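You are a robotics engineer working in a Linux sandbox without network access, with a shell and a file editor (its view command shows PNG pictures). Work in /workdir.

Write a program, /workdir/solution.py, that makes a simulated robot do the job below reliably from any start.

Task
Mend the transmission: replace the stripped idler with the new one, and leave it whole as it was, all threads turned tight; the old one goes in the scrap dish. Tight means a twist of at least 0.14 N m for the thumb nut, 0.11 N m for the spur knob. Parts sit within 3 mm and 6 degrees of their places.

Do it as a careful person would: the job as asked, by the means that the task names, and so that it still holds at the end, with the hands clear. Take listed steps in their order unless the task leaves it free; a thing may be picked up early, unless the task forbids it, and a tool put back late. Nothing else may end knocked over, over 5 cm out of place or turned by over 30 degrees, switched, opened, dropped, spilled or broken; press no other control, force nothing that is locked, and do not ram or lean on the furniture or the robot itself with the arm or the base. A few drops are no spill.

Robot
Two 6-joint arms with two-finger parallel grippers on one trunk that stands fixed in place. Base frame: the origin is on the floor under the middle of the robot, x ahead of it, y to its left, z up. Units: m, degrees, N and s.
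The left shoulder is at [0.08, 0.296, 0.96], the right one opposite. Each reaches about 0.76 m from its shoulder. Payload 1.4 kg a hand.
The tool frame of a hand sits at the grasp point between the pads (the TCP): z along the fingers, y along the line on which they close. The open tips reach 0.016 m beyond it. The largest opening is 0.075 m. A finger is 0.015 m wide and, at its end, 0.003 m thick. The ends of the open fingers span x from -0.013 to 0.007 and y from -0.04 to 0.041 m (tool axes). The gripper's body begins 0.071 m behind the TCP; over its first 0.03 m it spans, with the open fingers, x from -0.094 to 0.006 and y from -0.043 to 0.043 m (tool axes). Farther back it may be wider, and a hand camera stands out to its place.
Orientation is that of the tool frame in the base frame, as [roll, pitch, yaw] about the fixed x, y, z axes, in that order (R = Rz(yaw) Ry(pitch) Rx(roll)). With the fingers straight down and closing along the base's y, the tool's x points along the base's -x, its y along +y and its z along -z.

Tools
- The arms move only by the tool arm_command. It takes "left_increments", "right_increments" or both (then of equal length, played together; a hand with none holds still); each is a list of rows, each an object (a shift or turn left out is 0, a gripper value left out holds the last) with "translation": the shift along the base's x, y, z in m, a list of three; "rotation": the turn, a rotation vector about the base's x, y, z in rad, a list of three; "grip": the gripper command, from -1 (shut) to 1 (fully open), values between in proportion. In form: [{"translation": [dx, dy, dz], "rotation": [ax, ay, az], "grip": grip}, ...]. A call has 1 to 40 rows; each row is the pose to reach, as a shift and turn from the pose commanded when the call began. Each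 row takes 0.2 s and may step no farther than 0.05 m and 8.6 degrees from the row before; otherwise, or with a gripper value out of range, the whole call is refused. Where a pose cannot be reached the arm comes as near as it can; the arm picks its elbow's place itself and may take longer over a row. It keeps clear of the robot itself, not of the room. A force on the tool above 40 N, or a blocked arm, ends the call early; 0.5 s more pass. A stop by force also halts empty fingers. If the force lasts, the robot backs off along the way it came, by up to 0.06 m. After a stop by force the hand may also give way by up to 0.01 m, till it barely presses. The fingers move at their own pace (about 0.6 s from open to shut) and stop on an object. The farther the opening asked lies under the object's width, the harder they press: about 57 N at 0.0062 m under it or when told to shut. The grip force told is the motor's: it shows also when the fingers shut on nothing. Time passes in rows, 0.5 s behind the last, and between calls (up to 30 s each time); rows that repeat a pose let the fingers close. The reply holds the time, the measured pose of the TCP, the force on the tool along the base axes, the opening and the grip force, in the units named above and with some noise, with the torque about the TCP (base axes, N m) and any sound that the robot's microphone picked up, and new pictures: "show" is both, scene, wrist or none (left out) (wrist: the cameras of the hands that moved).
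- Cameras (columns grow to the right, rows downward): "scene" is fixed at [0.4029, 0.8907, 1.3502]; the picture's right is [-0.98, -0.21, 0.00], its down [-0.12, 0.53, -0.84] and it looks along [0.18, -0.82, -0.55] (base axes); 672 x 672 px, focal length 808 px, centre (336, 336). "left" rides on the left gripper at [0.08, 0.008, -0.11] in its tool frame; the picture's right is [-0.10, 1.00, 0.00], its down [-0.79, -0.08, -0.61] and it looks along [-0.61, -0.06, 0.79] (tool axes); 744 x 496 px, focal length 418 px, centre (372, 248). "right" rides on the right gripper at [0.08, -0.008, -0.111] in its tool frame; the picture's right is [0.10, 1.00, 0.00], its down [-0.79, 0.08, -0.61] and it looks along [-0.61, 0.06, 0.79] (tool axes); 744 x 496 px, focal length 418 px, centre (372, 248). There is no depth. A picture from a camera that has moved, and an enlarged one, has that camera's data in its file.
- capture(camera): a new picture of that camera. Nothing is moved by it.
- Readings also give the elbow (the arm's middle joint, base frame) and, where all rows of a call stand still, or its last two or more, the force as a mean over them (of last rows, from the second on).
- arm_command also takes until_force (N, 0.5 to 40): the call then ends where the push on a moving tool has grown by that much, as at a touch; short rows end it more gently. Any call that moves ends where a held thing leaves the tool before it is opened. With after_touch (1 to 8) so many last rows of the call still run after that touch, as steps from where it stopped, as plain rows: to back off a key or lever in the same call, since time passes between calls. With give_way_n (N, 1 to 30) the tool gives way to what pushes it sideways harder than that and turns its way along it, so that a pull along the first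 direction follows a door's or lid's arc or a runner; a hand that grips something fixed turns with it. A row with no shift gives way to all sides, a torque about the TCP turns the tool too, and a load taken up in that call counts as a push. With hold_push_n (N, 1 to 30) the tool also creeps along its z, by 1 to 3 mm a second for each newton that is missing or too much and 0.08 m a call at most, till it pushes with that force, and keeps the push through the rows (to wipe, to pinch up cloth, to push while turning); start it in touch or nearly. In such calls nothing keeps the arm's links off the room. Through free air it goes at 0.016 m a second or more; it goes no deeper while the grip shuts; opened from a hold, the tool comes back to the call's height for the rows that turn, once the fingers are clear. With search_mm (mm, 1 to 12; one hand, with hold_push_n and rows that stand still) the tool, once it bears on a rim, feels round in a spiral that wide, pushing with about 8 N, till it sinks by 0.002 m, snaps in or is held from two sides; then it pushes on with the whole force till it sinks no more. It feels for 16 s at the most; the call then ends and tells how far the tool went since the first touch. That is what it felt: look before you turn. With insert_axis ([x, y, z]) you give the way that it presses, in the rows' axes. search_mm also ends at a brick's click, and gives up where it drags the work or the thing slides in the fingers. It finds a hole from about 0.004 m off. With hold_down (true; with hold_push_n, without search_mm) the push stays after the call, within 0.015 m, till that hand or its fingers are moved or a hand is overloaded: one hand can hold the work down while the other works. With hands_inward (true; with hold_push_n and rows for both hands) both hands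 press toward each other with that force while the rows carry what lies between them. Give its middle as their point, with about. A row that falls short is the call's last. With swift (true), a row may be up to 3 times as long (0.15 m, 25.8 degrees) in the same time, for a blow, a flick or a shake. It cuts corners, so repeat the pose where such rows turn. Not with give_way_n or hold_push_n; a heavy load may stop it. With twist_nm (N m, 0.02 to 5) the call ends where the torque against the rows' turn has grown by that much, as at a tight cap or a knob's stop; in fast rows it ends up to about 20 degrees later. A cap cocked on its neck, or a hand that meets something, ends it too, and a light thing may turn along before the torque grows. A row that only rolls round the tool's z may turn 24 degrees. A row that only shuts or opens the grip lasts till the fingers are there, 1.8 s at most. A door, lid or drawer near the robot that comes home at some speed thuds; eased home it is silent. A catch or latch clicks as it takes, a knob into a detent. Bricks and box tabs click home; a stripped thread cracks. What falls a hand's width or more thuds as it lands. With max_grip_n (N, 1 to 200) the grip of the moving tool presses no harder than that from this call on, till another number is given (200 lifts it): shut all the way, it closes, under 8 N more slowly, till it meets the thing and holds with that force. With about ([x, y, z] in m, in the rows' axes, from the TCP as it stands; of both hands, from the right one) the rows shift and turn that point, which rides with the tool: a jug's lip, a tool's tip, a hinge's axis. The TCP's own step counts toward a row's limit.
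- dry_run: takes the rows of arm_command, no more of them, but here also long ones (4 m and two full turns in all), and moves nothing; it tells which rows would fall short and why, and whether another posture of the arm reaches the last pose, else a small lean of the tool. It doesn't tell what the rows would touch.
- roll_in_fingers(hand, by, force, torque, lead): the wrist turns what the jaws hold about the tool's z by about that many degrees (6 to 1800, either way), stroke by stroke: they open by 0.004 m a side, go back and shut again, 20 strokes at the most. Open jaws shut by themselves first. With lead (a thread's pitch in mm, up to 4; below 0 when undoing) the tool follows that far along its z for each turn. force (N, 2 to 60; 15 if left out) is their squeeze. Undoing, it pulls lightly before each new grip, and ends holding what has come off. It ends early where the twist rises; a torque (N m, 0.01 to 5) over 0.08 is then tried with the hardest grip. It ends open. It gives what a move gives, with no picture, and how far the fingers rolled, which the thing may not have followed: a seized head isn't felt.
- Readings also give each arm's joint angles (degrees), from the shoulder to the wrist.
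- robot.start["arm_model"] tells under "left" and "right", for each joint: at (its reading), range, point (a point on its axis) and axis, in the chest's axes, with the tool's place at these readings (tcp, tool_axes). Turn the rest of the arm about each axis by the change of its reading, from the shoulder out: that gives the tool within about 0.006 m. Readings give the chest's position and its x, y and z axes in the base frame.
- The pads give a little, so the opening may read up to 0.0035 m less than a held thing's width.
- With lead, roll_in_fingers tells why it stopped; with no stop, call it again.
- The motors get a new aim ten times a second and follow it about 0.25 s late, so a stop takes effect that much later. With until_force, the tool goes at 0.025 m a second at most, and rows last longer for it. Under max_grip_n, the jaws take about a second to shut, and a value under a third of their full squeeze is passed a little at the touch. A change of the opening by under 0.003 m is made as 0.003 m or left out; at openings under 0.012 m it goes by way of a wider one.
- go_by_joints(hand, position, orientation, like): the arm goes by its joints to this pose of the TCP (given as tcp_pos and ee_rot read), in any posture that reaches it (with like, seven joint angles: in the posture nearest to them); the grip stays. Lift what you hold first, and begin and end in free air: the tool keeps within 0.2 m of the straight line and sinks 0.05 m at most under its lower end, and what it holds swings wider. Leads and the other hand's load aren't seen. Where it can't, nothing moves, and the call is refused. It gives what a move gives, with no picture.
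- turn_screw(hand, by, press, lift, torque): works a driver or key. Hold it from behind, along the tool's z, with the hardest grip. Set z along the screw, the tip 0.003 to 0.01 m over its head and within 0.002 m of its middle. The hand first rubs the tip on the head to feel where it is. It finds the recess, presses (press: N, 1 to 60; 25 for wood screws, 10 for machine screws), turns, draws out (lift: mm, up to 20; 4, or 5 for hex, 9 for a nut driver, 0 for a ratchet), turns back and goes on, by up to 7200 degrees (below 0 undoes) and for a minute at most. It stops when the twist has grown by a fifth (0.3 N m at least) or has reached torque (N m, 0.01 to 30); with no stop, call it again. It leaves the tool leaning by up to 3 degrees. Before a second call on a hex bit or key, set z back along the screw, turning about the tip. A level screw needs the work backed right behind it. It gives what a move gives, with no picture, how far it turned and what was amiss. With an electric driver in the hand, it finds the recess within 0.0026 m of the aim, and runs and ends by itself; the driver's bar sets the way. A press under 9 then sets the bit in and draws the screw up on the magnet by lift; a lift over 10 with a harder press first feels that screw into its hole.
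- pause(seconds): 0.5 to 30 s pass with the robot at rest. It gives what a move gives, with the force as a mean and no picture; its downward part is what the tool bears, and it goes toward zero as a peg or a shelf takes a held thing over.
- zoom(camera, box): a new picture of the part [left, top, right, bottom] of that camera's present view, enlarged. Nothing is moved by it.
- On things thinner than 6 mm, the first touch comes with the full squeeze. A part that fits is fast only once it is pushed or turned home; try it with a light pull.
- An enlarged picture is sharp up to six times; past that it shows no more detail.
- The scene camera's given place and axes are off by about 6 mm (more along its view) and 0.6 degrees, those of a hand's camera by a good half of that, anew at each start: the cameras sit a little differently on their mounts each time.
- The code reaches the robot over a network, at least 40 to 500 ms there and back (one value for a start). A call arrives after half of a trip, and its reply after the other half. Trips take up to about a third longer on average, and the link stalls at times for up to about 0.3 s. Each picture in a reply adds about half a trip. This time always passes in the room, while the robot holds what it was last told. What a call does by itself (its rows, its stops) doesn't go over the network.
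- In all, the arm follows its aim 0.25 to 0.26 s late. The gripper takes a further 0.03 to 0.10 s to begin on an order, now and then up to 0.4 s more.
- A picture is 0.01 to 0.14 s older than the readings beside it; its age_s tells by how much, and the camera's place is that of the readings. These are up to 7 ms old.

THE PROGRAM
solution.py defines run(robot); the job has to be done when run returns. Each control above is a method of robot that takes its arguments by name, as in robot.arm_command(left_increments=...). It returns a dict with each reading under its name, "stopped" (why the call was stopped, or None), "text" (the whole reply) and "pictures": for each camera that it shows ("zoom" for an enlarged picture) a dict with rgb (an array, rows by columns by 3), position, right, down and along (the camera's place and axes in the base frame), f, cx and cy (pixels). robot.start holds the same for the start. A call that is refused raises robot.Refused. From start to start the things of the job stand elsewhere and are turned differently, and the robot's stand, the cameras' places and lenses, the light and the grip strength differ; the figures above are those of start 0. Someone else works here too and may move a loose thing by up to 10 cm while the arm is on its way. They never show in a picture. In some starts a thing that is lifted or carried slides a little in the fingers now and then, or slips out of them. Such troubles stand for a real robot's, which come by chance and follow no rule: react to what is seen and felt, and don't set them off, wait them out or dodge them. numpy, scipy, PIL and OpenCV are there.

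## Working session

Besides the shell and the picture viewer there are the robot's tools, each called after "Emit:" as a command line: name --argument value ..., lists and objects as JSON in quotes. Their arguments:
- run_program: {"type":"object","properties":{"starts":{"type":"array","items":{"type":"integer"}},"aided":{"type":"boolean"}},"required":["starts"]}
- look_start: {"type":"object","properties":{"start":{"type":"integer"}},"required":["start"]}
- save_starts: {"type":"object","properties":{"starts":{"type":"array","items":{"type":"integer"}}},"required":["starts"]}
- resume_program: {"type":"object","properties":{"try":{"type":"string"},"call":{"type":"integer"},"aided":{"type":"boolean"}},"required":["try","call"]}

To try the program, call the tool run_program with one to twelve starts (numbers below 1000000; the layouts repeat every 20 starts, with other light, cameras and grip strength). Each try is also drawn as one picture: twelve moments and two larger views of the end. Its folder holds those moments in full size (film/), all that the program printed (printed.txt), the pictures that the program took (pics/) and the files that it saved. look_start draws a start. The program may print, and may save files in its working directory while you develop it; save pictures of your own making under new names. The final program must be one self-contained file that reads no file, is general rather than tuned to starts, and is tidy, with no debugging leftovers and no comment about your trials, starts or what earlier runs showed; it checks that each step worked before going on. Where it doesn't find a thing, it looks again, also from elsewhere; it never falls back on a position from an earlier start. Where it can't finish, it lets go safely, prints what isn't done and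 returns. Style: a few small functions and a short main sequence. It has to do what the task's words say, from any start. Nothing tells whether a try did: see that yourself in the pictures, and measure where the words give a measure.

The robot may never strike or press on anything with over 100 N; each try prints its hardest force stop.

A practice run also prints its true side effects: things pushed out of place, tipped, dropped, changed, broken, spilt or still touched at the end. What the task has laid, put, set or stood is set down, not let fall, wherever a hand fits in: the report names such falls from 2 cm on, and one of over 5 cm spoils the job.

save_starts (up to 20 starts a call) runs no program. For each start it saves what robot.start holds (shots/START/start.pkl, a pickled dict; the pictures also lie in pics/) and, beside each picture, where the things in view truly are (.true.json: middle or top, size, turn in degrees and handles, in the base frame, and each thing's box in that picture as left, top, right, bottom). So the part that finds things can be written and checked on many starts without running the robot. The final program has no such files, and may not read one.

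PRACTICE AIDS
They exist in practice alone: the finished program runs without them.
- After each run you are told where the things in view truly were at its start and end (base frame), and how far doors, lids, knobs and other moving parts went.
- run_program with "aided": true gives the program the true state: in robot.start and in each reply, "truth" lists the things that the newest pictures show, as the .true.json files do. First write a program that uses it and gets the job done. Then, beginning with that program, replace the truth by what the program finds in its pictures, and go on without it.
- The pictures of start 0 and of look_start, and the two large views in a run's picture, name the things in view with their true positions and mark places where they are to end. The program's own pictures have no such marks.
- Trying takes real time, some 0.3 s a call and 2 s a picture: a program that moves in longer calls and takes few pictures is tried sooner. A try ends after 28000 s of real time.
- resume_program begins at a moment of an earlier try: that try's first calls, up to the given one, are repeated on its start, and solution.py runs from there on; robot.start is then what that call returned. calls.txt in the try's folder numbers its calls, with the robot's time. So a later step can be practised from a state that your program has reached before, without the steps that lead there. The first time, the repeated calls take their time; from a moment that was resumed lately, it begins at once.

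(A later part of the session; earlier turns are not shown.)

```bash
cd /workdir && cat dev/things.py dev/arm.py
```

```text
# ---------------------------------------------------------------- the things

BASE = [block(0, -2, 45.7, 103.7, 0, 7.5, GREY, WOOD), block(0, -5, 39.5, 26.6, 9, 15.8, RED),
        block(0, -5, 27.2, 52.7, 9.3, 24.5, BLACK, radius=6.5), block(0, 0, 9.7, 79.6, 9.3, 24.5, BLACK),
        *(mark(35 * a, 93 * b - 2, 1.5, 10.8, HOLE, sides=12) for a, b in SIGNS),
        *(disc(0, y, radius, 24, top, SHINY, sides=12, sharp=False)
          for y, radius, top in ((70, 3, 56), (-70, 3, 56), (30, 7.5, 49), (30, 5.5, 59), (30, 3, 73))),
        disc(0, -29, 23, 22, 32.2, BRASS, sides=16, sharp=False), disc(0, -29, 10, 32, 41.2, BRASS, sides=12, sharp=False)]
HEXAGON = [mark(0, 0, 9.4, 13.97), mark(0, 0, 6.08, 14, sides=6)]


class Thing:
    """A shape about the middle of its foot, the turn after which it is the same again, and where it was last."""
    period, fitted, place = 0, False, None

    def __init__(self, name):
        self.name, self.corners = name, np.vstack([solid.corners() for solid in self.solids])
        self.radius, self.height = norm(self.corners[:, :2], axis=1).max(), self.corners[:, 2].max()

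    def placed(self):
        return [solid.placed(self.place) for solid in self.solids]


class Dish(Thing):
    colour, period, solids = RED, 180, [block(0, 0, 45, 60, 0, 25, RED, radius=8)]


class Part(Thing):
    """A part of the transmission.

    detail is its shape from close by, post the height at which its foot meets what it slides onto, grasp the height
    of the pads above its foot, and yaws are the hand's yaws that have room at its seat.
    """
    teeth, threaded, rock, yaws = 0, False, 7, range(-90, 46, 15)

    def __init__(self, name, y, z, fitted=True):
        super().__init__(name)
        self.seat = pose(np.array([0, y, z]) * MM)
        self.fitted, self.place = fitted, self.seat if fitted else None


class Knob(Part):
    colour, threaded, post, grasp, width, opening = RED, True, 73 * MM, 8 * MM * Z, 22.6 * MM, 37 * MM
    solids = [disc(0, 0, 11.6, 0, 12.3, RED), disc(0, 0, 8.4, 12.3, 14, RED)]
    detail = [mark(0, 0, 11.3, 12.5), mark(0, 0, 8.4, 14)]


class Spur(Part):
    colour, teeth, post, grasp, width, opening = BLUE, 45, 59 * MM, 13 * MM * Z, 18 * MM, 32 * MM
    period, yaws = 60, (-60, -45, -30, -15, 0)
    solids = [disc(0, 0, 22.5, 0, 6, BLUE), disc(0, 0, 10, 6, 14, BLUE)]
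    detail = [*gear(45, 6, BLUE), disc(0, 0, 10, 6, 13.5, BLUE, sharp=False), HEXAGON[0]]


class Nut(Part):
    colour, threaded, post, grasp, width, opening = WHITE, True, 56 * MM, 10.5 * MM * Z, 18.7 * MM, 33 * MM
    solids = [disc(0, 0, 9.5, 4.3, 14.9, WHITE, WOOD), mark(0, 0, 3.25, 15, HOLE)]
    detail = [mark(0, 0, 9.25, 14.97), mark(0, 0, 3.25, 15)]


class Cover(Part):
    colour, post, grasp, width, opening = BLACK, 56 * MM, 13 * MM * Z, 54.6 * MM, 69 * MM
    period, rock, yaws = 360, 2, (-90, 90)
    solids = detail = [block(0, -5, 27.2, 52.7, 0.5, 20.1, BLACK, radius=6.5), block(0, 0, 9.7, 79.6, 0.5, 21, BLACK)]


class Idler(Part):
    teeth, post, grasp, width, opening, yaws = 28, 39 * MM, 17.5 * MM * Z, 14 * MM, 22 * MM, (-90, -80, 90)

    def __init__(self, name, colour, fitted):
        self.colour = colour
        self.solids = [disc(0, 0, 14.2, 0, 10, colour), disc(0, 0, 7.5, 10, 18.9, colour), mark(0, 0, 3.1, 19, HOLE)]
        self.detail = [*gear(28, 10, colour), disc(0, 0, 7.5, 10, 18.4, colour, sharp=False),
                       mark(0, 0, 5.54, 18.97), mark(0, 0, 3.1, 19)]
        super().__init__(name, 7, 22.2, fitted)


def make_parts():
    return [Knob('spur knob', 30, 63), Spur('spur gear', 30, 49), Nut('left thumb nut', 70, 46),
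            Nut('right thumb nut', -70, 46), Cover('cover', 0, 25),
            Idler('stripped idler', BRASS, True), Idler('new idler', WHITE, False)]


# ---------------------------------------------------------------- the arm

TABLE = 0.74  # a first guess at the table's height; the gearbox gives the true one
OPEN = 0.075
STIFFNESS = np.array([80, 80, 80, 30, 10, 10])  # of the joints, in N m per rad
GRASP = np.array([-0.5, 0, 10.5]) * MM  # the middle of the pads' ends, in the tool's axes
# A finger's contour as its camera sees it, and its root, in the tool's axes with y counted from the pad.
FINGER = np.array([(-31, 0, -18.8), (-24.5, 0, -8.5), (-19, 0, .3), (-9.5, 0, 11.6), (-5, 0, 15.8), (5, 0, 16),
                   (5, 3.1, 16), (5, 7.5, -9), (5, 13.8, -25.6), (5, 20.4, -42)]) * MM
ROOT = np.array([(-60, 0, -60), (5, 26, -58)]) * MM
BODY = np.array([(x, y, -55) for x in (-94, -69, -44, -19, 6) for y in range(-90, 91, 15)]) * MM
CAMERA = np.array([(x, y, -90) for x in range(20, 111, 15) for y in range(-30, 31, 15)]) * MM


def hand_at(point, yaw, lean):
    """The tool's pose with its pads on a point, its fingers leaning forward about their closing line."""
    axes = turn(Z * np.radians(yaw)) @ turn(Y * np.radians(180 - lean))
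    return pose(point - axes @ GRASP, axes)


def finger_edges(width):
    rows = []
    for side in (-1, 1):
        line = (FINGER + Y * width / 2) * (1, side, 1)
        for a, b in zip(line, line[1:]):
            count = int(norm(b - a) / (0.8 * MM))
            rows += [[*(a + (b - a) * (i + .5) / count), *(side * (b - a) / norm(b - a)), 1, 0, 0] for i in range(count)]
    return np.array(rows)


class Arm:
    """One arm, with what its camera has shown of the joints' errors. Its poses are true ones, not readings."""

    def __init__(self, robot, side):
        self.robot, self.side = robot, side
        model, chest = robot.start['arm_model'][side], np.array(robot.start['chest position'])
        self.joints = [i for i, axis in enumerate(model['axis']) if any(axis)]
        self.rest, self.limits = (np.radians(model[key])[self.joints] for key in ('at', 'range'))
        self.points, self.axes = np.array(model['point'])[self.joints] + chest, np.array(model['axis'])[self.joints]
        self.rest_pose = pose(model['tcp'] + chest, Rotation.from_matrix(np.transpose(model['tool_axes'])).as_matrix())
        self.errors, self.box = np.zeros(6), pose(TABLE * Z)
        self.doubt = np.diag(np.r_[np.full(6, 0.03), 0.05, 0.05, 0.02, 0.1] ** 2)
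        self.part, self.held, self.lean = None, None, 0
        self.note(robot.start)
        self.command, self.aim = self.read, self.tool
        picture = Picture(robot.start['pictures'][side])
        self.f, self.size = picture.f, np.array(picture.free.shape[::-1])
        self.lens, self.knows_lens = inv(self.read) @ picture.pose, False
        self.find_lens(picture)

    def note(self, reply):
        self.reply = reply  # dev
        read = {key[len(self.side) + 1:]: value for key, value in reply.items() if key.startswith(self.side)}
        self.read = pose(read['tcp_pos'], Rotation.from_euler('xyz', read['ee_rot'], degrees=True).as_matrix())
        self.angles = np.radians(read['joint angles'])[self.joints]
        self.width, self.push, self.twist = read['grip_width'], read['wrist_force'][2], read['ft_torque'][2]

    def forward(self, angles):
        """The tool's pose in the base frame at these joint angles, and how it moves with each."""
        chain, points, axes = np.eye(4), [], []
        for point, axis, angle in zip(self.points, self.axes, angles - self.rest):
            points.append(apply(chain, point))
            axes.append(chain[:3, :3] @ axis)
            chain = chain @ pose(point, turn(axis * angle)) @ pose(-point)
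        tool = chain @ self.rest_pose
        return tool, np.c_[np.cross(axes, tool[:3, 3] - points), axes].T

    def solve(self, target):
        """Joint angles for a pose, and whether they reach it with a bent elbow and room at each joint."""
        angles, scale = self.rest.copy(), np.repeat([1, 0.2], 3)
        for _ in range(20):
            tool, rate = self.forward(angles)
            miss, rate = gap(tool, self.box @ target) * scale, rate * scale[:, None]
            if norm(miss) < 1e-4:
                break
            step = np.linalg.solve(rate.T @ rate + 1e-4 * np.eye(6), rate.T @ miss)
            angles = np.clip(angles + step / max(1, 2 * abs(step).max()), *self.limits.T)
        room = np.minimum(angles - self.errors - self.limits[:, 0], self.limits[:, 1] - angles + self.errors)
        return angles, norm(miss) < 1e-3 and room.min() > np.radians(5) and angles[2] > np.radians(42)

    def reaches(self, *targets):
        return all(self.solve(target)[1] for target in targets)

    @property
    def tool(self):
        return inv(self.box) @ self.forward(self.angles + self.errors)[0] @ inv(self.forward(self.angles)[0]) @ self.read

    @property
    def load(self):
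        return self.tool @ self.held

    def order(self, target, press):
        """The pose to command so that the tool truly gets to the target, and presses straight down there (N)."""
        angles = self.solve(target)[0]
        tool, rate = self.forward(angles)
        return self.forward(angles - self.errors - press * rate[2] / STIFFNESS)[0] @ inv(tool) @ self.box @ target

    def go(self, *steps, speed=1., press=0., **options):
        """Runs through steps, each a pose for the tool or an opening of the jaws."""
        rows, last = [], self.command
        for step in steps:
            if np.ndim(step):
                way, self.aim = gap(last, self.order(step, press)), step
                count = int(max(norm(way[:3]) / 0.04, norm(way[3:]) / 0.145) / speed) + 1
                rows += [(moved(last, way * (i + 1) / count), {}) for i in range(count)]
                last = rows[-1][0]
            else:
                rows.append((last, {'grip': 2 * step / OPEN - 1}))
        for first in range(0, len(rows), 40):
            batch = [(gap(self.command, at), more) for at, more in rows[first:first + 40]]
            increments = [{'translation': way[:3].tolist(), 'rotation': way[3:].tolist(), **more} for way, more in batch]
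            reply = self.robot.arm_command(**{self.side + '_increments': increments}, **options)
            self.note(reply)
            self.command = moved(self.command, batch[-1][0])
            if reply['stopped']:
                self.command, self.aim = self.read, self.tool
                raise Mishap(f'the {self.side} arm was stopped: {reply["stopped"]}')
        if self.part and self.width < 0.6 * self.part.width:
            raise Mishap(f'the {self.part.name} is not in the fingers')

    def settle(self, target, within=MM, tries=12, axes=(1, 1, 0.6)):
        """Nudges the aim until the tool is at the target despite sag and friction."""
        for _ in range(tries):
            miss = gap(self.tool, target) * (*axes, 1, 1, 1)
            if norm(miss * np.repeat([1, 0.04], 3)) < within:
                break
            self.go(moved(self.aim, 0.55 * gap(self.tool, target) * (*np.sign(axes), 1, 1, 1)))

    def look(self, around=None, radius=None):
        """A picture from the hand's camera, enlarged around a point if one is given, with the hand masked."""
        if around is None:
            reply = self.robot.capture(camera=self.side)
        else:
            point = apply(inv(self.tool @ self.lens), around)
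            half = self.size * np.clip(self.f * radius / point[2] / self.size[1], 1 / 12, 1 / 2)
            middle = np.clip(self.f * point[:2] / point[2] + self.size / 2, half, self.size - half)
            reply = self.robot.zoom(camera=self.side, box=np.r_[middle - half, middle + half].round().astype(int).tolist())
        picture = Picture(next(iter(reply['pictures'].values())))
        if around is None and not self.knows_lens:
            self.find_lens(picture)
        picture.pose = self.tool @ self.lens
        picture.hide(apply(inv(self.lens), BODY))
        for side in (-1, 1):
            picture.hide(apply(inv(self.lens), (np.vstack([FINGER, ROOT]) + Y * self.width / 2) * (1, side, 1)))
        return picture

    def find_lens(self, picture):
        """Learns from the fingers' contours where the camera truly sits on the hand."""
        view, share = fit(picture, lambda view: finger_edges(self.width), [inv(self.lens)], GRASP, (4 * MM, 0.001), 40)
        if share > 0.8:
            self.lens, self.knows_lens = inv(view), True

    def learn(self, seen):
        """Updates the joints' errors and the gearbox's pose from where the gearbox seems to be."""
        tool = self.box @ self.tool
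        miss = gap(tool, self.box @ inv(seen) @ self.tool)
        rate = np.zeros((6, 10))
        rate[:, :6] = self.forward(self.angles + self.errors)[1]
        rate[:3, 6:9], rate[:, 9] = -np.eye(3), -np.r_[np.cross(Z, (tool - self.box)[:3, 3]), Z]
        doubt = self.doubt + np.diag(np.r_[np.full(6, 0.003), np.zeros(4)] ** 2)
        gain = doubt @ rate.T @ inv(rate @ doubt @ rate.T + np.diag(np.repeat([0.2 * MM, 0.002], 3) ** 2))
        step, self.doubt = gain @ miss, doubt - gain @ rate @ doubt
        self.errors, self.box = self.errors + step[:6], moved(self.box, np.r_[step[6:9], Z * step[9]])
```

```bash
cd /workdir && cat dev/job.py
```

```text
# ---------------------------------------------------------------- the bench: getting about and finding things

CARRY = 0.105  # the pads' height at which a held part clears the gearbox
LEANS = (20, 25, 15, 30, 10, 35)
CELL = 5 * MM
GRID = np.stack(np.meshgrid(np.arange(-0.3, 0.2, CELL), np.arange(-0.4, 0.4, CELL), [0.], indexing='ij'), -1)[:, :, 0]
STATIONS = [np.array([x, y, TABLE]) for x in (0.44, 0.3, 0.58) for y in (0.15, -0.08, 0.36, -0.3)]  # base frame
SIGHT_LINE = np.array([0, -0.28, 1])  # the camera's ray through the part of its picture that the fingers leave free


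class Bench:
    def __init__(self, robot):
        self.left, self.right = self.arms = Arm(robot, 'left'), Arm(robot, 'right')
        self.active = self.right
        self.parts, self.dish = make_parts(), Dish('scrap dish')
        self.bare = np.zeros(GRID.shape[:2], bool)

    def gearbox(self):
        return BASE + [solid for part in self.parts if part.fitted for solid in part.placed()]

    def loose(self, but=None):
        apart = (but, self.left.part, self.right.part)
        return [thing for thing in (*self.parts, self.dish)
                if thing.place is not None and not thing.fitted and thing not in apart]

    def holder(self, part):
        return next((arm for arm in self.arms if arm.part is part), None)


def raised(hand, height=CARRY):
    return shifted(hand, Z * max(0, height - apply(hand, GRASP)[2]))


def travel(arm, target, *first):
    arm.go(raised(arm.aim), *first, raised(target), target)


def rest(arm):
    travel(arm, inv(arm.box) @ hand_at(np.array([0.24, 0.42 if arm.side == 'left' else -0.4, TABLE + 0.2]), 0, 12))


def use(bench, arm):
    """Takes the other arm out of the way."""
    if bench.active is not arm:
        rest(bench.active)
        bench.active = arm
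    return arm


def viewpoint(arm, point, distance):
    """A pose from which the arm's camera sees a point of the table, or None."""
    way = point - apply(inv(arm.box), arm.points[0])
    bearing = np.degrees(np.arctan2(way[1], way[0]))
    for lean in (12, 20, 30):
        for yaw in (0.7 * bearing, bearing, 0):
            hand = hand_at(np.zeros(3), yaw, lean)
            hand = shifted(hand, point - apply(hand @ arm.lens, distance * SIGHT_LINE / norm(SIGHT_LINE)))
            if apply(hand, GRASP)[2] >= CARRY and arm.reaches(hand):
                return hand
    return None


def hide(picture, points):
    picture.hide(apply(inv(picture.pose), points))


def sight(bench, arm, rough=False):
    """Takes a picture. Where it shows the gearbox, the arm learns from it where its hand truly is."""
    picture = arm.look()
    if arm.part:
        hide(picture, apply(arm.load, arm.part.corners))
    if picture.shows(picture.project(apply(inv(picture.pose), BASE[2].corners()))).mean() > 0.2:
        spread, search = ((0.02, 0.06), 0.04) if rough else ((4 * MM, 0.015), 8 * MM)
        seen, share = locate(picture, bench.gearbox(), [np.eye(4)], spread, search)
        if share > 0.6:
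            arm.learn(seen)
            picture.pose = arm.tool @ arm.lens
    return picture


def scan(bench, arm, rough=False):
    """Takes a picture and notes where it shows bare table."""
    picture = sight(bench, arm, rough)
    pixels = picture.project(apply(inv(picture.pose), GRID))
    steep = norm((GRID - picture.pose[:3, 3])[..., :2], axis=-1) < 1.8 * picture.pose[2, 3]
    wood = cv2.medianBlur((picture.colours() == WOOD).astype(np.uint8), 5)
    bench.bare = np.where(picture.shows(pixels) & steep, picture.sample(wood, pixels) > 0, bench.bare)
    return picture


def find_gearbox(bench):
    arm, spur = use(bench, bench.left), bench.parts[1]
    for station in STATIONS:
        view = viewpoint(arm, apply(inv(arm.box), station), 0.36)
        if view is None:
            continue
        travel(arm, view)
        picture = arm.look()
        for point in blobs(picture, spur.colour, spur.seat[2, 3], spur.radius, on_wood=False):
            guesses = [pose(point) @ spin(yaw) @ pose(-spur.seat[:3, 3] * (1, 1, 0)) for yaw in range(0, 360, 15)]
            seen, share = locate(picture, bench.gearbox(), guesses, (0.01, 0.05), 0.015)
            if share > 0.7:
                level = pose(seen[:3, 3] * (1, 1, 0)) @ spin(spin_of(seen))
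                arm.box, arm.aim = arm.box @ level, inv(level) @ arm.aim
                arm.learn(inv(level) @ seen)
                return
    raise Mishap('the gearbox was not found')


def survey(bench):
    """Looks at the gearbox and at the table about it from several sides."""
    arm = use(bench, bench.left)
    for x, y, z, yaw in ((-0.12, 0.2, 0.19, -20), (-0.2, 0.02, 0.19, 0), (-0.05, 0, 0.11, -20), (0, 0.03, 0.11, -70)):
        for lean in (12, 20, 25, 30):
            if arm.reaches(hand_at(np.array([x, y, z]), yaw, lean)):
                travel(arm, hand_at(np.array([x, y, z]), yaw, lean))
                scan(bench, arm)
                break


def survey_right(bench):
    """Shows the gearbox to the right arm."""
    arm = use(bench, bench.right)
    arm.box, arm.doubt[6:, 6:] = bench.left.box, bench.left.doubt[6:, 6:]
    arm.aim = arm.tool
    for distance in (0.5, 0.42, 0.34, 0.26):
        view = viewpoint(arm, np.array([0, -0.04, 0]), distance)
        if view is not None:
            travel(arm, view)
            scan(bench, arm, rough=True)


def spins(place, period, step):
    return [place @ spin(angle) for angle in np.arange(0, period - 0.1, step)] if period else [place]


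def spot(bench, picture, thing):
    """Notes where the picture shows a loose thing, and tells whether it does."""
    hide(picture, np.vstack([solid.corners() for solid in BASE[:1]]))
    hide(picture, np.vstack([solid.corners() for solid in bench.gearbox()[2:]]))
    for other in bench.loose(but=thing):
        if other.colour == thing.colour and other.radius < 0.03:
            hide(picture, apply(other.place, other.corners))
    fits = [locate(picture, thing.solids, spins(pose(point), thing.period, 12), (6 * MM, 0.04), 0.6 * thing.radius)
            for point in blobs(picture, thing.colour, 0.7 * thing.height, thing.radius)]
    place, share = max(fits, key=lambda found: found[1], default=(None, 0))
    if share > 0.62:
        top = picture.project(apply(inv(picture.pose) @ place, thing.height * Z))
        thing.place = pose(picture.at_height(top, thing.height) * (1, 1, 0)) @ spin(spin_of(place))
    return share > 0.62


def search(bench, thing):
    """Looks for a loose thing where it was last, then from station to station."""
    last = np.array([-0.05, -0.15, 0]) if thing.place is None else thing.place[:3, 3] * (1, 1, 0)
    stations = [apply(inv(bench.left.box), station) * (1, 1, 0) for station in STATIONS]
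    for point in sorted([last, *stations], key=lambda point: norm(point - last)):
        for arm in sorted(bench.arms, key=lambda arm: arm is not bench.active):
            view = viewpoint(arm, point, 0.33)
            if view is not None:
                travel(use(bench, arm), view)
                if spot(bench, scan(bench, arm), thing):
                    say('found', thing.name, thing.place[:3, 3] * 1e3, spin_of(thing.place), err(bench, thing))  # dev
                    return
                break
    raise Mishap(f'the {thing.name} was not found')


# ---------------------------------------------------------------- choosing how to hold

def is_clear(bench, arm, hand, part):
    """Whether the open hand and its camera's view of the pads stay clear of all else."""
    outline = np.vstack([finger_edges(part.opening)[::4, :3], BODY, CAMERA, np.linspace(GRASP, arm.lens[:3, 3], 30)[4:]])
    points = apply(hand, outline)
    solids = bench.gearbox() + [solid for thing in bench.loose(but=part) for solid in thing.placed()]
    return not any(solid.covers(points, 5 * MM) for solid in solids)


def stance(bench, arm, lean, part, point, yaws=None):
    """A pose in which the arm can hold the part with its foot on this point, or None."""
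    way = point - apply(inv(bench.left.box), arm.points[0])
    bearing = np.degrees(np.arctan2(way[1], way[0]))
    for yaw in sorted(yaws or range(-120, 121, 15), key=lambda yaw: abs(yaw - 0.7 * bearing)):
        hand = hand_at(point + part.grasp, yaw, lean)
        if abs(yaw - bearing) < 115 and is_clear(bench, arm, hand, part) and arm.reaches(hand, raised(hand)):
            return hand
    return None


def grip_yaws(part):
    """The yaws from which a loose part can be gripped; None if any will do."""
    if part.period == 360:
        return [(spin_of(part.place) + side + 180) % 360 - 180 for side in (-90, 90)]
    return None


def seat_yaws(arm, lean, part):
    hands = [hand_at(apply(part.seat, part.grasp), yaw, lean) for yaw in part.yaws]
    return [yaw for yaw, hand in zip(part.yaws, hands) if arm.reaches(hand, raised(hand))]


def fitters(bench, part):
    """The ways (arm, lean) to work on the part at its seat, the best first."""
    counts = {lean: len(seat_yaws(bench.left, lean, part)) for lean in LEANS}
    leans = [lean for lean in LEANS if counts[lean] >= (5 if part.threaded else 1)]
    if part.threaded:
        leans.sort(key=lambda lean: -min(counts[lean], 8))
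    return [(bench.left, lean) for lean in leans]


def parking(bench, arm, part, takers):
    """A pose in which to set the held part on bare table, where one of the takers can reach it."""
    room = cv2.distanceTransform(np.pad(bench.bare, 1).astype(np.uint8), cv2.DIST_L2, 5)[1:-1, 1:-1] * CELL
    for thing in bench.loose():
        room = np.minimum(room, norm(GRID - thing.place[:3, 3], axis=-1) - thing.radius)
    points = GRID[::3, ::3][room[::3, ::3] > part.radius + 25 * MM]
    for point in sorted(points, key=lambda point: norm(point - (-0.1, 0.05, 0))):
        hand = stance(bench, arm, arm.lean, part, point)
        if hand is not None and any(stance(bench, *taker, part, point) is not None for taker in takers[:4]):
            return pose(point), spin_of(hand)
    raise Mishap(f'no room was found for the {part.name}')


# ---------------------------------------------------------------- picking up and setting down

SHUT = 0.


def inspect(arm, part, guess, spread, search, ground=WOOD):
    """The pose of a part near the fingers, from an enlarged picture, or None."""
    picture = arm.look(apply(guess, 0.7 * part.height * Z), part.radius + search + 4 * MM)
    pitch = part.teeth and 360 / part.teeth
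    place, share = locate(picture, part.detail, spins(guess, pitch, pitch / 6), spread, search, ground)
    if isinstance(part, Spur):
        bore = locate(picture, HEXAGON, spins(place, 60, 10), (0.2 * MM, 0.03), 0.3 * MM)[0]
        place = place @ spin(spin_of(inv(place) @ bore))
    return place if share > 0.5 else None


def close_in(arm, part, hand):
    """Lowers the open fingers about a part. On a gear their tips come to rest on its face."""
    above = shifted(hand, 0.013 * Z)
    arm.go(above)
    arm.settle(above, 1.3 * MM)
    arm.go(shifted(arm.aim, -0.013 * Z), speed=0.15)
    arm.settle(hand, axes=(1, 1, 0 if part.teeth else 0.6))
    if part.teeth:
        arm.go(shifted(arm.aim, -7 * MM * Z), speed=0.1)


def grip(arm, part, place):
    """Shuts the fingers on a part that stands at this place."""
    arm.go(SHUT, max_grip_n=50)
    say('grip', part.name, arm=arm)  # dev
    if abs(arm.width - part.width) > 2.5 * MM:
        raise Mishap(f'the fingers missed the {part.name}')
    held = inv(arm.tool) @ place
    arm.part, arm.held = part, shifted(held, -Y * apply(held, part.grasp)[1])


def check_grip(arm):
    """Looks how the part now sits in the fingers."""
    place = inspect(arm, arm.part, arm.load, (2 * MM, 0.05), 3 * MM, GREY)
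    if place is None:
        raise Mishap(f'the {arm.part.name} does not sit well in the fingers')
    say('in hand', arm.part.name, gap(arm.load, place) * [1e3, 1e3, 1e3, 57.3, 57.3, 57.3], err(arm, arm.part, place))  # dev
    arm.held = inv(arm.tool) @ place


def release(arm):
    part, arm.part = arm.part, None
    arm.go(part.opening)
    arm.go(shifted(arm.aim, 0.03 * Z))


def carrying(arm, place, yaw, period=0):
    """The tool's pose, at about this yaw, that has the held part at a place, but for a turn by its period."""
    angle = yaw - spin_of(place @ inv(arm.held))
    angle = (angle + 180) % 360 - 180
    return place @ spin(round(angle / period) * period if period else angle) @ inv(arm.held)


def pick(bench, arm, lean, part):
    hand = stance(bench, use(bench, arm), lean, part, part.place[:3, 3], grip_yaws(part))
    if hand is None:
        raise Mishap(f'the {part.name} cannot be gripped')
    arm.lean = lean
    travel(arm, shifted(hand, 0.03 * Z), part.opening)
    place = inspect(arm, part, part.place, (4 * MM, 0.02), 8 * MM)
    if place is None:
        return search(bench, part)
    say('seen', part.name, gap(part.place, place) * [1e3, 1e3, 1e3, 57.3, 57.3, 57.3], err(arm, part, place))  # dev
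    yaw = spin_of(hand) + ((spin_of(place) - spin_of(part.place) + 180) % 360 - 180 if part.period == 360 else 0)
    place = pose(place[:3, 3]) @ spin(spin_of(place))
    close_in(arm, part, hand_at(apply(place, part.grasp), yaw, lean))
    grip(arm, part, place)
    arm.go(shifted(arm.aim, 0.03 * Z))


def lower(arm):
    """Lowers the hand until something bears it with a few newtons."""
    heights = [arm.tool[2, 3]]
    while len(heights) < 4 or heights[-4] - heights[-1] > 2.5 * MM:
        arm.go(shifted(arm.aim, -4 * MM * Z))
        heights.append(arm.tool[2, 3])


def set_down(arm, place, yaw):
    """Sets the held part on the surface under this place and lets go."""
    part = arm.part
    travel(arm, shifted(carrying(arm, place, yaw), 0.025 * Z))
    check_grip(arm)
    hand = carrying(arm, place, yaw)
    arm.go(shifted(hand, 4 * MM * Z))
    arm.settle(shifted(hand, 4 * MM * Z), 1.5 * MM)
    lower(arm)
    arm.go(shifted(arm.aim, 7 * MM * Z))
    say('down', part.name, arm.load[:3, 3] * 1e3, arm=arm)  # dev
    part.place = pose(np.r_[arm.load[:2, 3], place[2, 3]]) @ spin(spin_of(arm.load))
    release(arm)


def park(bench, part, takers):
    arm = use(bench, bench.holder(part))
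    set_down(arm, *parking(bench, arm, part, takers))


# ---------------------------------------------------------------- taking off

PITCH = 1 * MM


def arc(point, start, end, lean):
    return [hand_at(point, yaw, lean) for yaw in np.linspace(start, end, int(abs(end - start) / 8) + 2)[1:]]


def comes_off(arm):
    """Pulls on the gripped part, and tells whether it follows. If not, the pull is taken back."""
    aim, height = arm.aim, arm.tool[2, 3]
    for pull, rise in ((0.014, 0.0035), (0.026, 0.012)):
        arm.go(shifted(aim, pull * Z))
        say('pull', (arm.tool[2, 3] - height) * 1e3, arm=arm)  # dev
        if arm.tool[2, 3] - height < rise:
            arm.aim = aim
            return False
    return True


def swing_back(arm, part, point, start, end):
    """Opens the fingers, turns them back about the part and centres them on it again."""
    arm.go(arm.aim, arm.aim, part.opening, *arc(point, start, end, arm.lean))
    arm.settle(hand_at(point, end, arm.lean), 1.5 * MM, tries=3)


def unscrew(arm, part, first, last):
    for _ in range(int(12 * 360 / (last - first))):
        point = apply(part.place, part.grasp)
        arm.go(*arc(point, first, last, arm.lean))
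        part.place = shifted(part.place, Z * PITCH * (last - first) / 360)
        if comes_off(arm):
            return
        arm.part = None
        swing_back(arm, part, apply(part.place, part.grasp), last, first)
        grip(arm, part, part.place)
    raise Mishap(f'the {part.name} does not come off')


def take_off(bench, part):
    arm, arm.lean = fitters(bench, part)[0]
    yaws = seat_yaws(use(bench, arm), arm.lean, part)
    hand = hand_at(apply(part.place, part.grasp), yaws[0], arm.lean)
    say('take off', part.name, arm.lean, yaws)  # dev
    travel(arm, shifted(hand, 0.025 * Z), part.opening)
    sight(bench, arm)
    close_in(arm, part, hand)
    grip(arm, part, part.place)
    if part.threaded:
        unscrew(arm, part, yaws[0], yaws[-1])
    part.fitted = False
    arm.go(raised(arm.aim), speed=0.15)


def fetch(bench, part, takers):
    """Gets the part into the hand of one of the takers (arm, lean), by way of the table if need be."""
    anyone = [(arm, lean) for arm in bench.arms for lean in LEANS]
    for _ in range(6):
        arm = bench.holder(part)
        if arm and (arm, arm.lean) in takers:
            checkpoint(bench, 'holding ' + part.name)  # dev
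            return use(bench, arm)
        if arm:
            park(bench, part, takers)
        elif part.fitted:
            take_off(bench, part)
        else:
            point, yaws = part.place[:3, 3], grip_yaws(part)
            able = (taker for taker in takers + anyone if stance(bench, *taker, part, point, yaws) is not None)
            pick(bench, *next(able, anyone[0]), part)
    raise Mishap(f'the {part.name} could not be picked up')


def lay_aside(bench, part):
    takers = fitters(bench, part)
    fetch(bench, part, takers)
    park(bench, part, takers)


def scrap(bench, part):
    dish, bench.dish.fitted = bench.dish, False
    search(bench, dish)
    floor = dish.place[:3, 3] + 4 * MM * Z

    def reach(arm, lean):
        hands = (hand_at(floor + part.grasp, yaw, lean) for yaw in sorted(range(-90, 91, 15), key=abs))
        return next((hand for hand in hands if arm.reaches(hand, raised(hand))), None)
    arm = fetch(bench, part, [(arm, lean) for lean in LEANS for arm in bench.arms if reach(arm, lean) is not None])
    set_down(arm, pose(floor), spin_of(reach(arm, arm.lean)))


# ---------------------------------------------------------------- putting on

def rock(arm, aim):
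    """Goes to an aim, turning the held part to and fro on the way so that friction lets it slide."""
    arm.go(*(turned(aim, arm.load[:3, 3], side * arm.part.rock) for side in (1, -1)), aim)


def feel_on(arm, hand, depth):
    """Presses the held part lightly on its post and feels about in a spiral until its foot is down to this height."""
    for k in range(60):
        turns, touching = k // 3, arm.push > 3
        offset = 0.55 * MM * np.sqrt(turns) * np.array([np.cos(2.4 * turns), np.sin(2.4 * turns), 0])
        step = gap(arm.tool, shifted(hand, offset)) * np.repeat([1 if touching else 0.5, 0.5], 3)
        step[2] = 0 if arm.push > 4.5 else -3 * MM
        if touching:
            rock(arm, moved(arm.aim, step))
        else:
            arm.go(moved(arm.aim, step))
        say('  feel', k, arm.load[:3, 3] * 1e3, spin_of(arm.load), arm=arm)  # dev
        if arm.load[2, 3] < depth:
            return True
    return False


def slide_home(arm, free_aim):
    """Pushes the held part down its post until it goes no farther."""
    aim, heights = shifted(free_aim, Z * (arm.aim[2, 3] - free_aim[2, 3])), []
    while len(heights) < 3 or heights[-3] - heights[-1] > MM or arm.push < 5:
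        aim = shifted(aim, -4 * MM * Z)
        rock(arm, aim)
        heights.append(arm.load[2, 3])
        say('  slide', arm.load[:3, 3] * 1e3, arm=arm)  # dev


def put_on(bench, part):
    arm = fetch(bench, part, fitters(bench, part))
    yaw = seat_yaws(arm, arm.lean, part)[-1 if part.threaded else 0]

    def over(height, aside=0.):
        return carrying(arm, pose((0, part.seat[1, 3] + aside, height)), yaw, part.period)
    travel(arm, over(0.085))
    sight(bench, arm)
    check_grip(arm)
    aside = -2.5 * MM if isinstance(part, Idler) else 0  # past the shaft
    arm.go(over(max(part.post + 0.012, 0.06), aside))
    arm.settle(over(max(part.post + 0.012, 0.06), aside), 1.5 * MM)
    arm.go(shifted(arm.aim, Z * (part.post + 5 * MM - arm.load[2, 3])), speed=0.1)
    sight(bench, arm)
    arm.settle(over(part.post + 4 * MM))
    free_aim = arm.aim
    checkpoint(bench, 'over ' + part.name)  # dev
    if not feel_on(arm, over(part.post), part.post - 3 * MM):
        raise Mishap(f'the {part.name} did not find its post')
    slide_home(arm, free_aim)
    checkpoint(bench, 'on ' + part.name)  # dev
    if part.threaded:
        return
    arm.go(shifted(arm.aim, 8 * MM * Z))
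    part.fitted, part.place = True, part.seat
    release(arm)
    sight(bench, arm)
    truths(part.name[-4:])  # dev
```

```bash
cd /workdir && cat dev/main0.py dev/x6.py dev/trace.py mk.py dev/dbg.py
```

```text
def hold(bench, part):
    fetch(bench, part, fitters(bench, part))


def plan(bench):
    knob, spur, near, far, cover, old, new = bench.parts
    return [(find_gearbox,), (survey,), (survey_right,), (search, new), (search, bench.dish),
            *((lay_aside, part) for part in (knob, spur, near, far, cover)), (scrap, old), (hold, new)]


def run(robot):
    bench = Bench(robot)
    for k, (step, *things) in enumerate(plan(bench)):
        if skip(bench, k): continue  # dev
        step(bench, *things)


def run(robot):
    bench = Bench(robot)
    knob, spur, near, far, cover, old, new = bench.parts
    arm, part = bench.left, near
    yaws = seat_yaws(arm, arm.lean, part)
    first, last = yaws[-1], yaws[0]
    point = np.array([0, 0.07, 0.046]) + part.grasp
    for force in (16, 20, 20, 25, 30, 30, 40, 50, 50, 200):
        arm.go(part.opening)
        arm.go(SHUT, max_grip_n=force)
        T = []
        for a in range(first, last, -15):
            arm.go(*arc(point, a, a - 15, arm.lean), arm.aim * 0 + hand_at(point, a - 15, arm.lean))
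            T.append(arm.twist)
        say('force', force, np.array(T) * 100, arm=arm)
        arm.look(point, 0.03)
        truths('nut')
        arm.part = None
        swing_back(arm, part, point, last, first)


# ---- development aids
import pickle, base64, zlib, time
np.set_printoptions(precision=1,suppress=True,linewidth=200)
TR=[]; NCALL=[0]; STEP=[0]; SPY=[None]; RESUME=None
def trace(kind,**k):
    p=k.pop('picture'); k['png']=cv2.imencode('.png',p.rgb[...,::-1])[1]; k['free']=cv2.imencode('.png',p.free)[1]; k['cam']=(p.f,p.centre,p.pose)
    k['solids']=[dict(s.__dict__) for s in k['solids']]
    k['kind']=kind;k['call']=NCALL[0];k['step']=STEP[0];TR.append(k)
    g=min(k['guesses'],key=lambda g:norm(turn_of(p.pose@k['view']@inv(g)))); c=k['pivot']
    print(f"[{NCALL[0]}] #{len(TR)-1} n{len(k['solids'])} f{p.f:.0f} share {k['share']:.2f} d",(apply(p.pose@k['view'],c)-apply(g,c))*1e3,np.degrees(turn_of(p.pose@k['view']@inv(g))))
class Spy:
    def __init__(s,r): s.r=r; s.start=r.start; s.Refused=r.Refused; s.log=[]; s.truth={}; s.marks=[]; s.see(r.start)
    def see(s,o):
        if o.get('truth'): s.last=o['truth']
        for t in o.get('truth') or []:
            if 'cover' in t['name'] and 'origin' not in s.truth: s.truth['origin']=np.array([*t['centre'][:2],0.74])
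    def __getattr__(s,n):
        f=getattr(s.r,n)
        def g(**k):
            o=f(**k); NCALL[0]+=1; s.see(o)
            s.log.append((NCALL[0],n,k,{a:b for a,b in o.items() if a not in('pictures',)}))
            if o.get('stopped'): print(f'[{NCALL[0]}] STOPPED',o['stopped'])
            for l in o['text'].split('\n'):
                if n not in ('zoom','capture') and not l.startswith(('t:','left','right','chest')): print(f'[{NCALL[0]}] text:',l[:300])
            return o
        return g
def say(*a,arm=None):
    a=[round(float(x),1) if isinstance(x,(float,np.floating)) else x for x in a]
    if arm is not None:
        r=arm.reply; c=gap(arm.aim,arm.tool); s=arm.side
        a+=[f'| {s[0]} t{r["t"]:.0f} pads',apply(arm.tool,GRASP)*1e3,'lag',c[:3]*1e3,f'{np.degrees(c[5]):.1f} F',np.array(r[s+'_wrist_force']),f'Tz {arm.twist:.2f} w {arm.width*1e3:.1f} sq {r[s+"_grasp_force"]}']
    print(f'[{NCALL[0]}]',*a)
def err(_,thing,place=None):
    s=SPY[0]; place=thing.place if place is None else place
    if 'origin' not in s.truth: return ''
    key={'new idler':'idler','cover':'transmission cover'}.get(thing.name,'thumb nut' if 'nut' in thing.name else thing.name)
    c=apply(place,thing.height/2*Z)
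    ts=sorted([t for t in s.last if t['name']==key],key=lambda t:norm(t['centre']-s.truth['origin']-c))
    if not ts: return 'no truth'
    return f"err {(c-(ts[0]['centre']-s.truth['origin']))*1e3} yaw {ts[0]['yaw']} tilt {ts[0]['tilt']}"
def truths(*names):
    s=SPY[0]
    if 'origin' in s.truth: print('   truth',*[f"{t['name']} {(t['centre']-s.truth['origin'])*1e3} {t['yaw']} {t['tilt']};" for t in s.last if 'centre' in t and any(n in t['name'] for n in names)])
def checkpoint(bench,name):
    s=SPY[0]; things=[*bench.parts,bench.dish]
    arms=[{**{k:v for k,v in vars(a).items() if k not in('robot','part','reply')},'part':a.part and things.index(a.part),'reply':{k:v for k,v in a.reply.items() if k not in('pictures','arm_model')}} for a in bench.arms]
    state=dict(arms=arms,things=[{k:v for k,v in vars(t).items() if k in('fitted','place','seat')} for t in things],bare=bench.bare,active=bench.arms.index(bench.active),step=STEP[0],call=NCALL[0],truth=s.truth)
    s.marks.append((name,NCALL[0],STEP[0],pickle.dumps(state))); print(f'[{NCALL[0]}] == {name}')
def skip(bench,k):
    if RESUME and k<RESUME['step']: return True
    STEP[0]=k; checkpoint(bench,f'step {k}'); return False
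_run,_Bench=run,Bench
def Bench(robot):
    if not RESUME: return _Bench(robot)
    b=_Bench.__new__(_Bench); b.parts,b.dish=make_parts(),Dish('scrap dish'); things=[*b.parts,b.dish]
    for t,d in zip(things,RESUME['things']): vars(t).update(d)
    b.arms=[]
    for d in RESUME['arms']:
        a=Arm.__new__(Arm); vars(a).update(d); a.robot=robot; a.part=None if d['part'] is None else things[d['part']]; b.arms.append(a)
    b.left,b.right=b.arms; b.bare=RESUME['bare']; b.active=b.arms[RESUME['active']]; NCALL[0]=RESUME['call']; robot.truth=RESUME['truth']; robot.last=[]
    return b
def run(robot):
    s=SPY[0]=Spy(robot)
    try: _run(s)
    finally: pickle.dump((TR,s.log,s.marks),open('trace.pkl','wb'))
"""mk.py main.py [run call]: builds solution.py for development; mk.py final: the tidy one"""
import sys,pickle,glob,base64,zlib,py_compile
R=lambda f:open(f'/workdir/dev/{f}').read()
main=sys.argv[1]
body=''.join(R(f) for f in ('vis.py','things.py','arm.py','job.py'))
if main=='final':
    s=''.join(l for l in (body+R('main.py')).splitlines(True) if not l.rstrip().endswith('# dev'))
else:
    s=body+''.join(R(f) for f in main.split(','))+R('trace.py')
    if len(sys.argv)>2:
        marks=pickle.load(open(glob.glob(f'/workdir/runs/{sys.argv[2]}*/trace.pkl')[0],'rb'))[2]
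        m=[m for m in marks if m[1]==int(sys.argv[3])][-1]; print(m[:3])
        s+=f'RESUME=pickle.loads(zlib.decompress(base64.b64decode({base64.b64encode(zlib.compress(m[3]))!r})))\n'
open('/workdir/solution.py','w').write(s); py_compile.compile('/workdir/solution.py',doraise=True)
import sys,pickle,types,json,glob
sys.path.insert(0,'/workdir'); sys.path.insert(0,'/workdir/dev')
from mont import mont
from pio import load
def trace(*a,**k): pass
for _f in ('vis','things','arm','job'):
    try: exec(open(f'/workdir/dev/{_f}.py').read())
    except FileNotFoundError: pass
np.set_printoptions(precision=2,suppress=True,linewidth=200)
def pic_of(t):
    rgb=cv2.imdecode(t['png'],1)[...,::-1].copy(); f,c,P=t['cam']
    p=Picture(dict(rgb=rgb,f=f,cx=c[0]+.5,cy=c[1]+.5,right=P[:3,0],down=P[:3,1],along=P[:3,2],position=P[:3,3]))
    p.free=cv2.imdecode(t['free'],0); return p
def solids_of(t):
    out=[]
    for d in t['solids']: s=Prism.__new__(Prism); s.__dict__.update(d); s.sharp=d.get('sharp',d.get('seen',0)>0); out.append(s)
    return out
def overlay(pic,view,solids,ground=WOOD,k=1,crop=None,text=''):
    im=cv2.resize(pic.rgb[...,::-1],None,fx=k,fy=k,interpolation=cv2.INTER_CUBIC)
    im=(255*(im/255.)**0.7).astype(np.uint8)
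    m=cv2.resize(pic.free,None,fx=k,fy=k)==0; im[m]=im[m]*0.7
    e=seen_edges(pic,view,solids,ground)
    if len(e):
        at,n,off,w=match(pic,view,e,3)
        for a,o,ww in zip(at,off,w):
            cv2.circle(im,tuple(np.round(((a+.5)*k-.5)*16).astype(int)),16,(0,255,0) if ww>.3 and abs(o)<1.5 else (255,0,255),-1,cv2.LINE_AA,4)
    if crop is not None: im=im[crop[1]*k:crop[3]*k,crop[0]*k:crop[2]*k].copy()
    cv2.putText(im,text,(5,22),0,.7,(0,255,255),2)
    return im
def traces(run): return pickle.load(open(glob.glob(f'/workdir/runs/{run}*/trace.pkl')[0],'rb'))
def bench_of(run,call=None):
    marks=traces(run)[2]; R=pickle.loads([m for m in marks if call in (None,m[1])][-1][3])
    b=Bench.__new__(Bench); b.parts,b.dish=make_parts(),Dish('scrap dish'); things=[*b.parts,b.dish]
    for t,d in zip(things,R['things']): vars(t).update(d)
    b.arms=[]
    for d in R['arms']:
        a=Arm.__new__(Arm); vars(a).update(d); a.part=None if d['part'] is None else things[d['part']]; b.arms.append(a)
    b.left,b.right=b.arms; b.bare=R['bare']; b.active=b.arms[R['active']]
    return b
if __name__=='__main__':
    TR=traces(sys.argv[1])[0]
    ids=[int(a) for a in sys.argv[2:]]
    mont([overlay(pic_of(TR[i]),TR[i]['view'],solids_of(TR[i]),TR[i]['ground'],text=f"#{i} {TR[i]['share']:.2f}") for i in ids],'/tmp/m1.png',min(3,len(ids)) if len(ids)!=4 else 2,744 if len(ids)<=4 else 620)
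```

```bash
cd /workdir && ls -la --time-style=full-iso runs/ | tail -25; ls runs/019_start2; cat runs/019_start2/printed.txt | tail -40; cat dev/x5.py; cat dev/g1.py dev/g2.py
```

```text
drwxr-xr-x  4 agent agent 4096 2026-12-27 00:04:13.626029170 +0000 005_start17
drwxr-xr-x  4 agent agent 4096 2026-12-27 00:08:28.262039910 +0000 006_start11
drwxr-xr-x  4 agent agent 4096 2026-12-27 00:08:27.718039887 +0000 006_start7
drwxr-xr-x  4 agent agent 4096 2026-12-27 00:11:49.278048389 +0000 007_start18
drwxr-xr-x  4 agent agent 4096 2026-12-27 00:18:24.902065075 +0000 008_start18
drwxr-xr-x  4 agent agent 4096 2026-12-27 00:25:53.546083998 +0000 009_start0
drwxr-xr-x  4 agent agent 4096 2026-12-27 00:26:00.550084294 +0000 009_start1
drwxr-xr-x  4 agent agent 4096 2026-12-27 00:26:00.466084290 +0000 009_start2
drwxr-xr-x  4 agent agent 4096 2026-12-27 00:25:53.754084007 +0000 009_start3
drwxr-xr-x  4 agent agent 4096 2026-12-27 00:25:52.750083965 +0000 009_start4
drwxr-xr-x  4 agent agent 4096 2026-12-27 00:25:44.610083621 +0000 009_start5
drwxr-xr-x  4 agent agent 4096 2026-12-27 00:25:44.666083624 +0000 009_start6
drwxr-xr-x  4 agent agent 4096 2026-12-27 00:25:52.670083961 +0000 009_start7
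drwxr-xr-x  4 agent agent 4096 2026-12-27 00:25:45.542083661 +0000 009_start8
drwxr-xr-x  4 agent agent 4096 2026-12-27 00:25:45.334083652 +0000 009_start9
drwxr-xr-x  4 agent agent 4096 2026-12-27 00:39:55.950119530 +0000 010_start2
drwxr-xr-x  3 agent agent 4096 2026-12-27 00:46:36.122136408 +0000 011_start2
drwxr-xr-x  4 agent agent 4096 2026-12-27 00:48:22.602140899 +0000 012_start2
drwxr-xr-x  4 agent agent 4096 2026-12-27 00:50:45.474146925 +0000 013_start2
drwxr-xr-x  4 agent agent 4096 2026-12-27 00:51:58.342149999 +0000 014_start2
drwxr-xr-x  4 agent agent 4096 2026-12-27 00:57:56.110165089 +0000 015_start2
drwxr-xr-x  4 agent agent 4096 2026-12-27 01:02:45.150177280 +0000 016_start2
drwxr-xr-x  4 agent agent 4096 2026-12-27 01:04:33.118181834 +0000 017_start2
drwxr-xr-x  4 agent agent 4096 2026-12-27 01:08:09.898190977 +0000 018_start2
drwxr-xr-x  4 agent agent 4096 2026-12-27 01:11:17.394198886 +0000 019_start2
calls.txt
film
film.png
pics
printed.txt
solution.py
trace.pkl
[773] force 16 [10.  6.  8. 11. 13. 20. 10.  9. 11.] | l t1206 pads [-0.7 71.6 54.5] lag [-0.7  1.5 -2. ] 0.9 F [-2.   1.3 -2.6] Tz 0.11 w 19.2 sq 15.2
   truth thumb nut [ 0. 70. 53.] -147.0 0; thumb nut [-149.   33.    7.] -120.0 0;
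[789] force 20 [ 7. 13. 12. 16. 10. 13. 17. 14.  6.] | l t1227 pads [-0.3 70.8 54.7] lag [-0.3  0.7 -1.8] 0.9 F [1.2 0.4 1.2] Tz 0.06 w 19.0 sq 19.5
   truth thumb nut [ 0. 70. 53.] -147.0 0; thumb nut [-149.   33.    7.] -120.0 0;
[805] force 20 [ 6. 18.  9. 15. 11. 18.  9. 31.  9.] | l t1247 pads [-0.3 70.7 55.2] lag [-0.4  0.7 -1.2] 0.8 F [ 4.7 -0.6 -1.9] Tz 0.09 w 19.0 sq 20.2
   truth thumb nut [ 0. 70. 53.] -146.0 0; thumb nut [-149.   33.    7.] -120.0 0;
[820] force 25 [ 7. 19. 13. 25. 18. 20. 12. 18. 11.] | l t1266 pads [-0.5 70.4 56.6] lag [-0.5  0.4  0. ] 1.0 F [-1.7  0.4 -2. ] Tz 0.11 w 19.0 sq 23.4
   truth thumb nut [ 0. 70. 53.] -145.0 0; thumb nut [-149.   33.    7.] -120.0 0;
[835] force 30 [20. 34. 21. 20. 16. 22. 15. 24. 12.] | l t1284 pads [-0.3 70.9 55.2] lag [-0.4  0.9 -1.3] 0.9 F [-2.3  0.1 -0.7] Tz 0.12 w 18.9 sq 30.6
   truth thumb nut [ 0. 70. 53.] -145.0 0; thumb nut [-149.   33.    7.] -120.0 0;
[849] force 30 [18. 23. 15. 21. 13. 20.  9. 24.  6.] | l t1303 pads [-0.2 70.6 56.8] lag [-0.3  0.6  0.3] 1.1 F [-2.8 -0.9  5.4] Tz 0.06 w 19.0 sq 29.6
   truth thumb nut [ 0. 70. 53.] -145.0 0; thumb nut [-149.   33.    7.] -120.0 0;
[863] force 40 [14. 29. 17. 31. 25. 29. 28. 31. 20.] | l t1321 pads [-0.4 70.6 55.1] lag [-0.5  0.6 -1.4] 1.3 F [-3.1 -0.6 -1. ] Tz 0.20 w 18.9 sq 39.9
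   truth thumb nut [ 0. 70. 53.] -145.0 0; thumb nut [-149.   33.    7.] -120.0 0;
[876] STOPPED stopped in row 3 (left hand): the held thing left the tool; the commanded pose is now the measured one
[876] text: stopped in row 3 (left hand): the held thing left the tool; the commanded pose is now the measured one
Traceback (most recent call last):
  File "solution.py", line 1121, in run
    try: _run(s)
         ~~~~^^^
  File "solution.py", line 1049, in run
    arm.go(*arc(point, a, a - 15, arm.lean), arm.aim * 0 + hand_at(point, a - 15, arm.lean))
    ~~~~~~^^^^^^^^^^^^^^^^^^^^^^^^^^^^^^^^^^^^^^^^^^^^^^^^^^^^^^^^^^^^^^^^^^^^^^^^^^^^^^^^^^
  File "solution.py", line 505, in go
    raise Mishap(f'the {self.side} arm was stopped: {reply["stopped"]}')
<run_path>.Mishap: the left arm was stopped: stopped in row 3 (left hand): the held thing left the tool; the commanded pose is now the measured one


def run(robot):
    bench = Bench(robot)
    knob, spur, near, far, cover, old, new = bench.parts
    arm, part = bench.left, near
    yaws = seat_yaws(arm, arm.lean, part)
    first, last = yaws[-1], yaws[0]
    z = 0.052
    for k in range(22):
        point = np.array([0, 0.07, z]) + part.grasp
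        if k == 0: point = apply(arm.tool, GRASP)
        path = arc(point, first, last, arm.lean)
        arm.go(*path[:-3], press=3)
        say('mid', arm=arm)
        arm.go(*path[-3:], press=3)
        say('stroke', k, arm=arm)
        arm.look(point, 0.03)
        truths('nut')
        z = max(0.046, z - PITCH * 135 / 360)
        arm.part = None
        swing_back(arm, part, np.array([0, 0.07, z]) + part.grasp, last, first)
        arm.go(SHUT, max_grip_n=12)
        arm.part = part
        checkpoint(bench, 'gripped')
import sys; sys.path.insert(0,'/workdir/dev')
from dbg import *
TR,log,marks=traces(sys.argv[1])
a,b=int(sys.argv[2]),int(sys.argv[3])
prev=None
for n,name,k,o in log:
    s='left' if 'left_increments' in k or 'right_increments' not in k else 'right'
    if s+'_tcp_pos' not in o: continue
    p=np.array(o[s+'_tcp_pos'])*1e3
    if a<=n<=b:
        rows=k.get(s+'_increments',[])
        d=np.array(rows[-1]['translation'])*1e3 if rows else None
        print(n,name,len(rows),'cmd',d,np.degrees(rows[-1]['rotation']) if rows else '','moved',p-prev,'q',np.array(o[s+'_joint angles']),'F',np.array(o[s+'_wrist_force']),'w',o[s+'_grip_width'])
    prev=p
import sys; sys.path.insert(0,'/workdir/dev')
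from dbg import *
TR,log,marks=traces(sys.argv[1])
a,b=int(sys.argv[2]),int(sys.argv[3])
st=pickle.loads(marks[0][3]); d=st['arms'][0]
A=Arm.__new__(Arm); vars(A).update(d); A.box=np.eye(4)
cmd=A.command
def ik(T,q):
    for _ in range(20):
        t,J=A.forward(q); q=q+np.linalg.solve(J,gap(t,T))
    return q
pq=pc=None
for n,name,k,o in log:
    if 'left_tcp_pos' not in o: continue
    A.note(o)
    rows=k.get('left_increments',[])
    if rows: cmd=moved(cmd,np.r_[rows[-1]['translation'],rows[-1]['rotation']])
    qc=ik(cmd,A.angles); q=ik(A.read,A.angles)
    if a<=n<=b:
        print(n,name[:4],len(rows),'dcmd',np.degrees(qc-pc),'dq',np.degrees(q-pq),'lag',np.degrees(qc-q),'t',o['t'])
    pq,pc=q,qc
```

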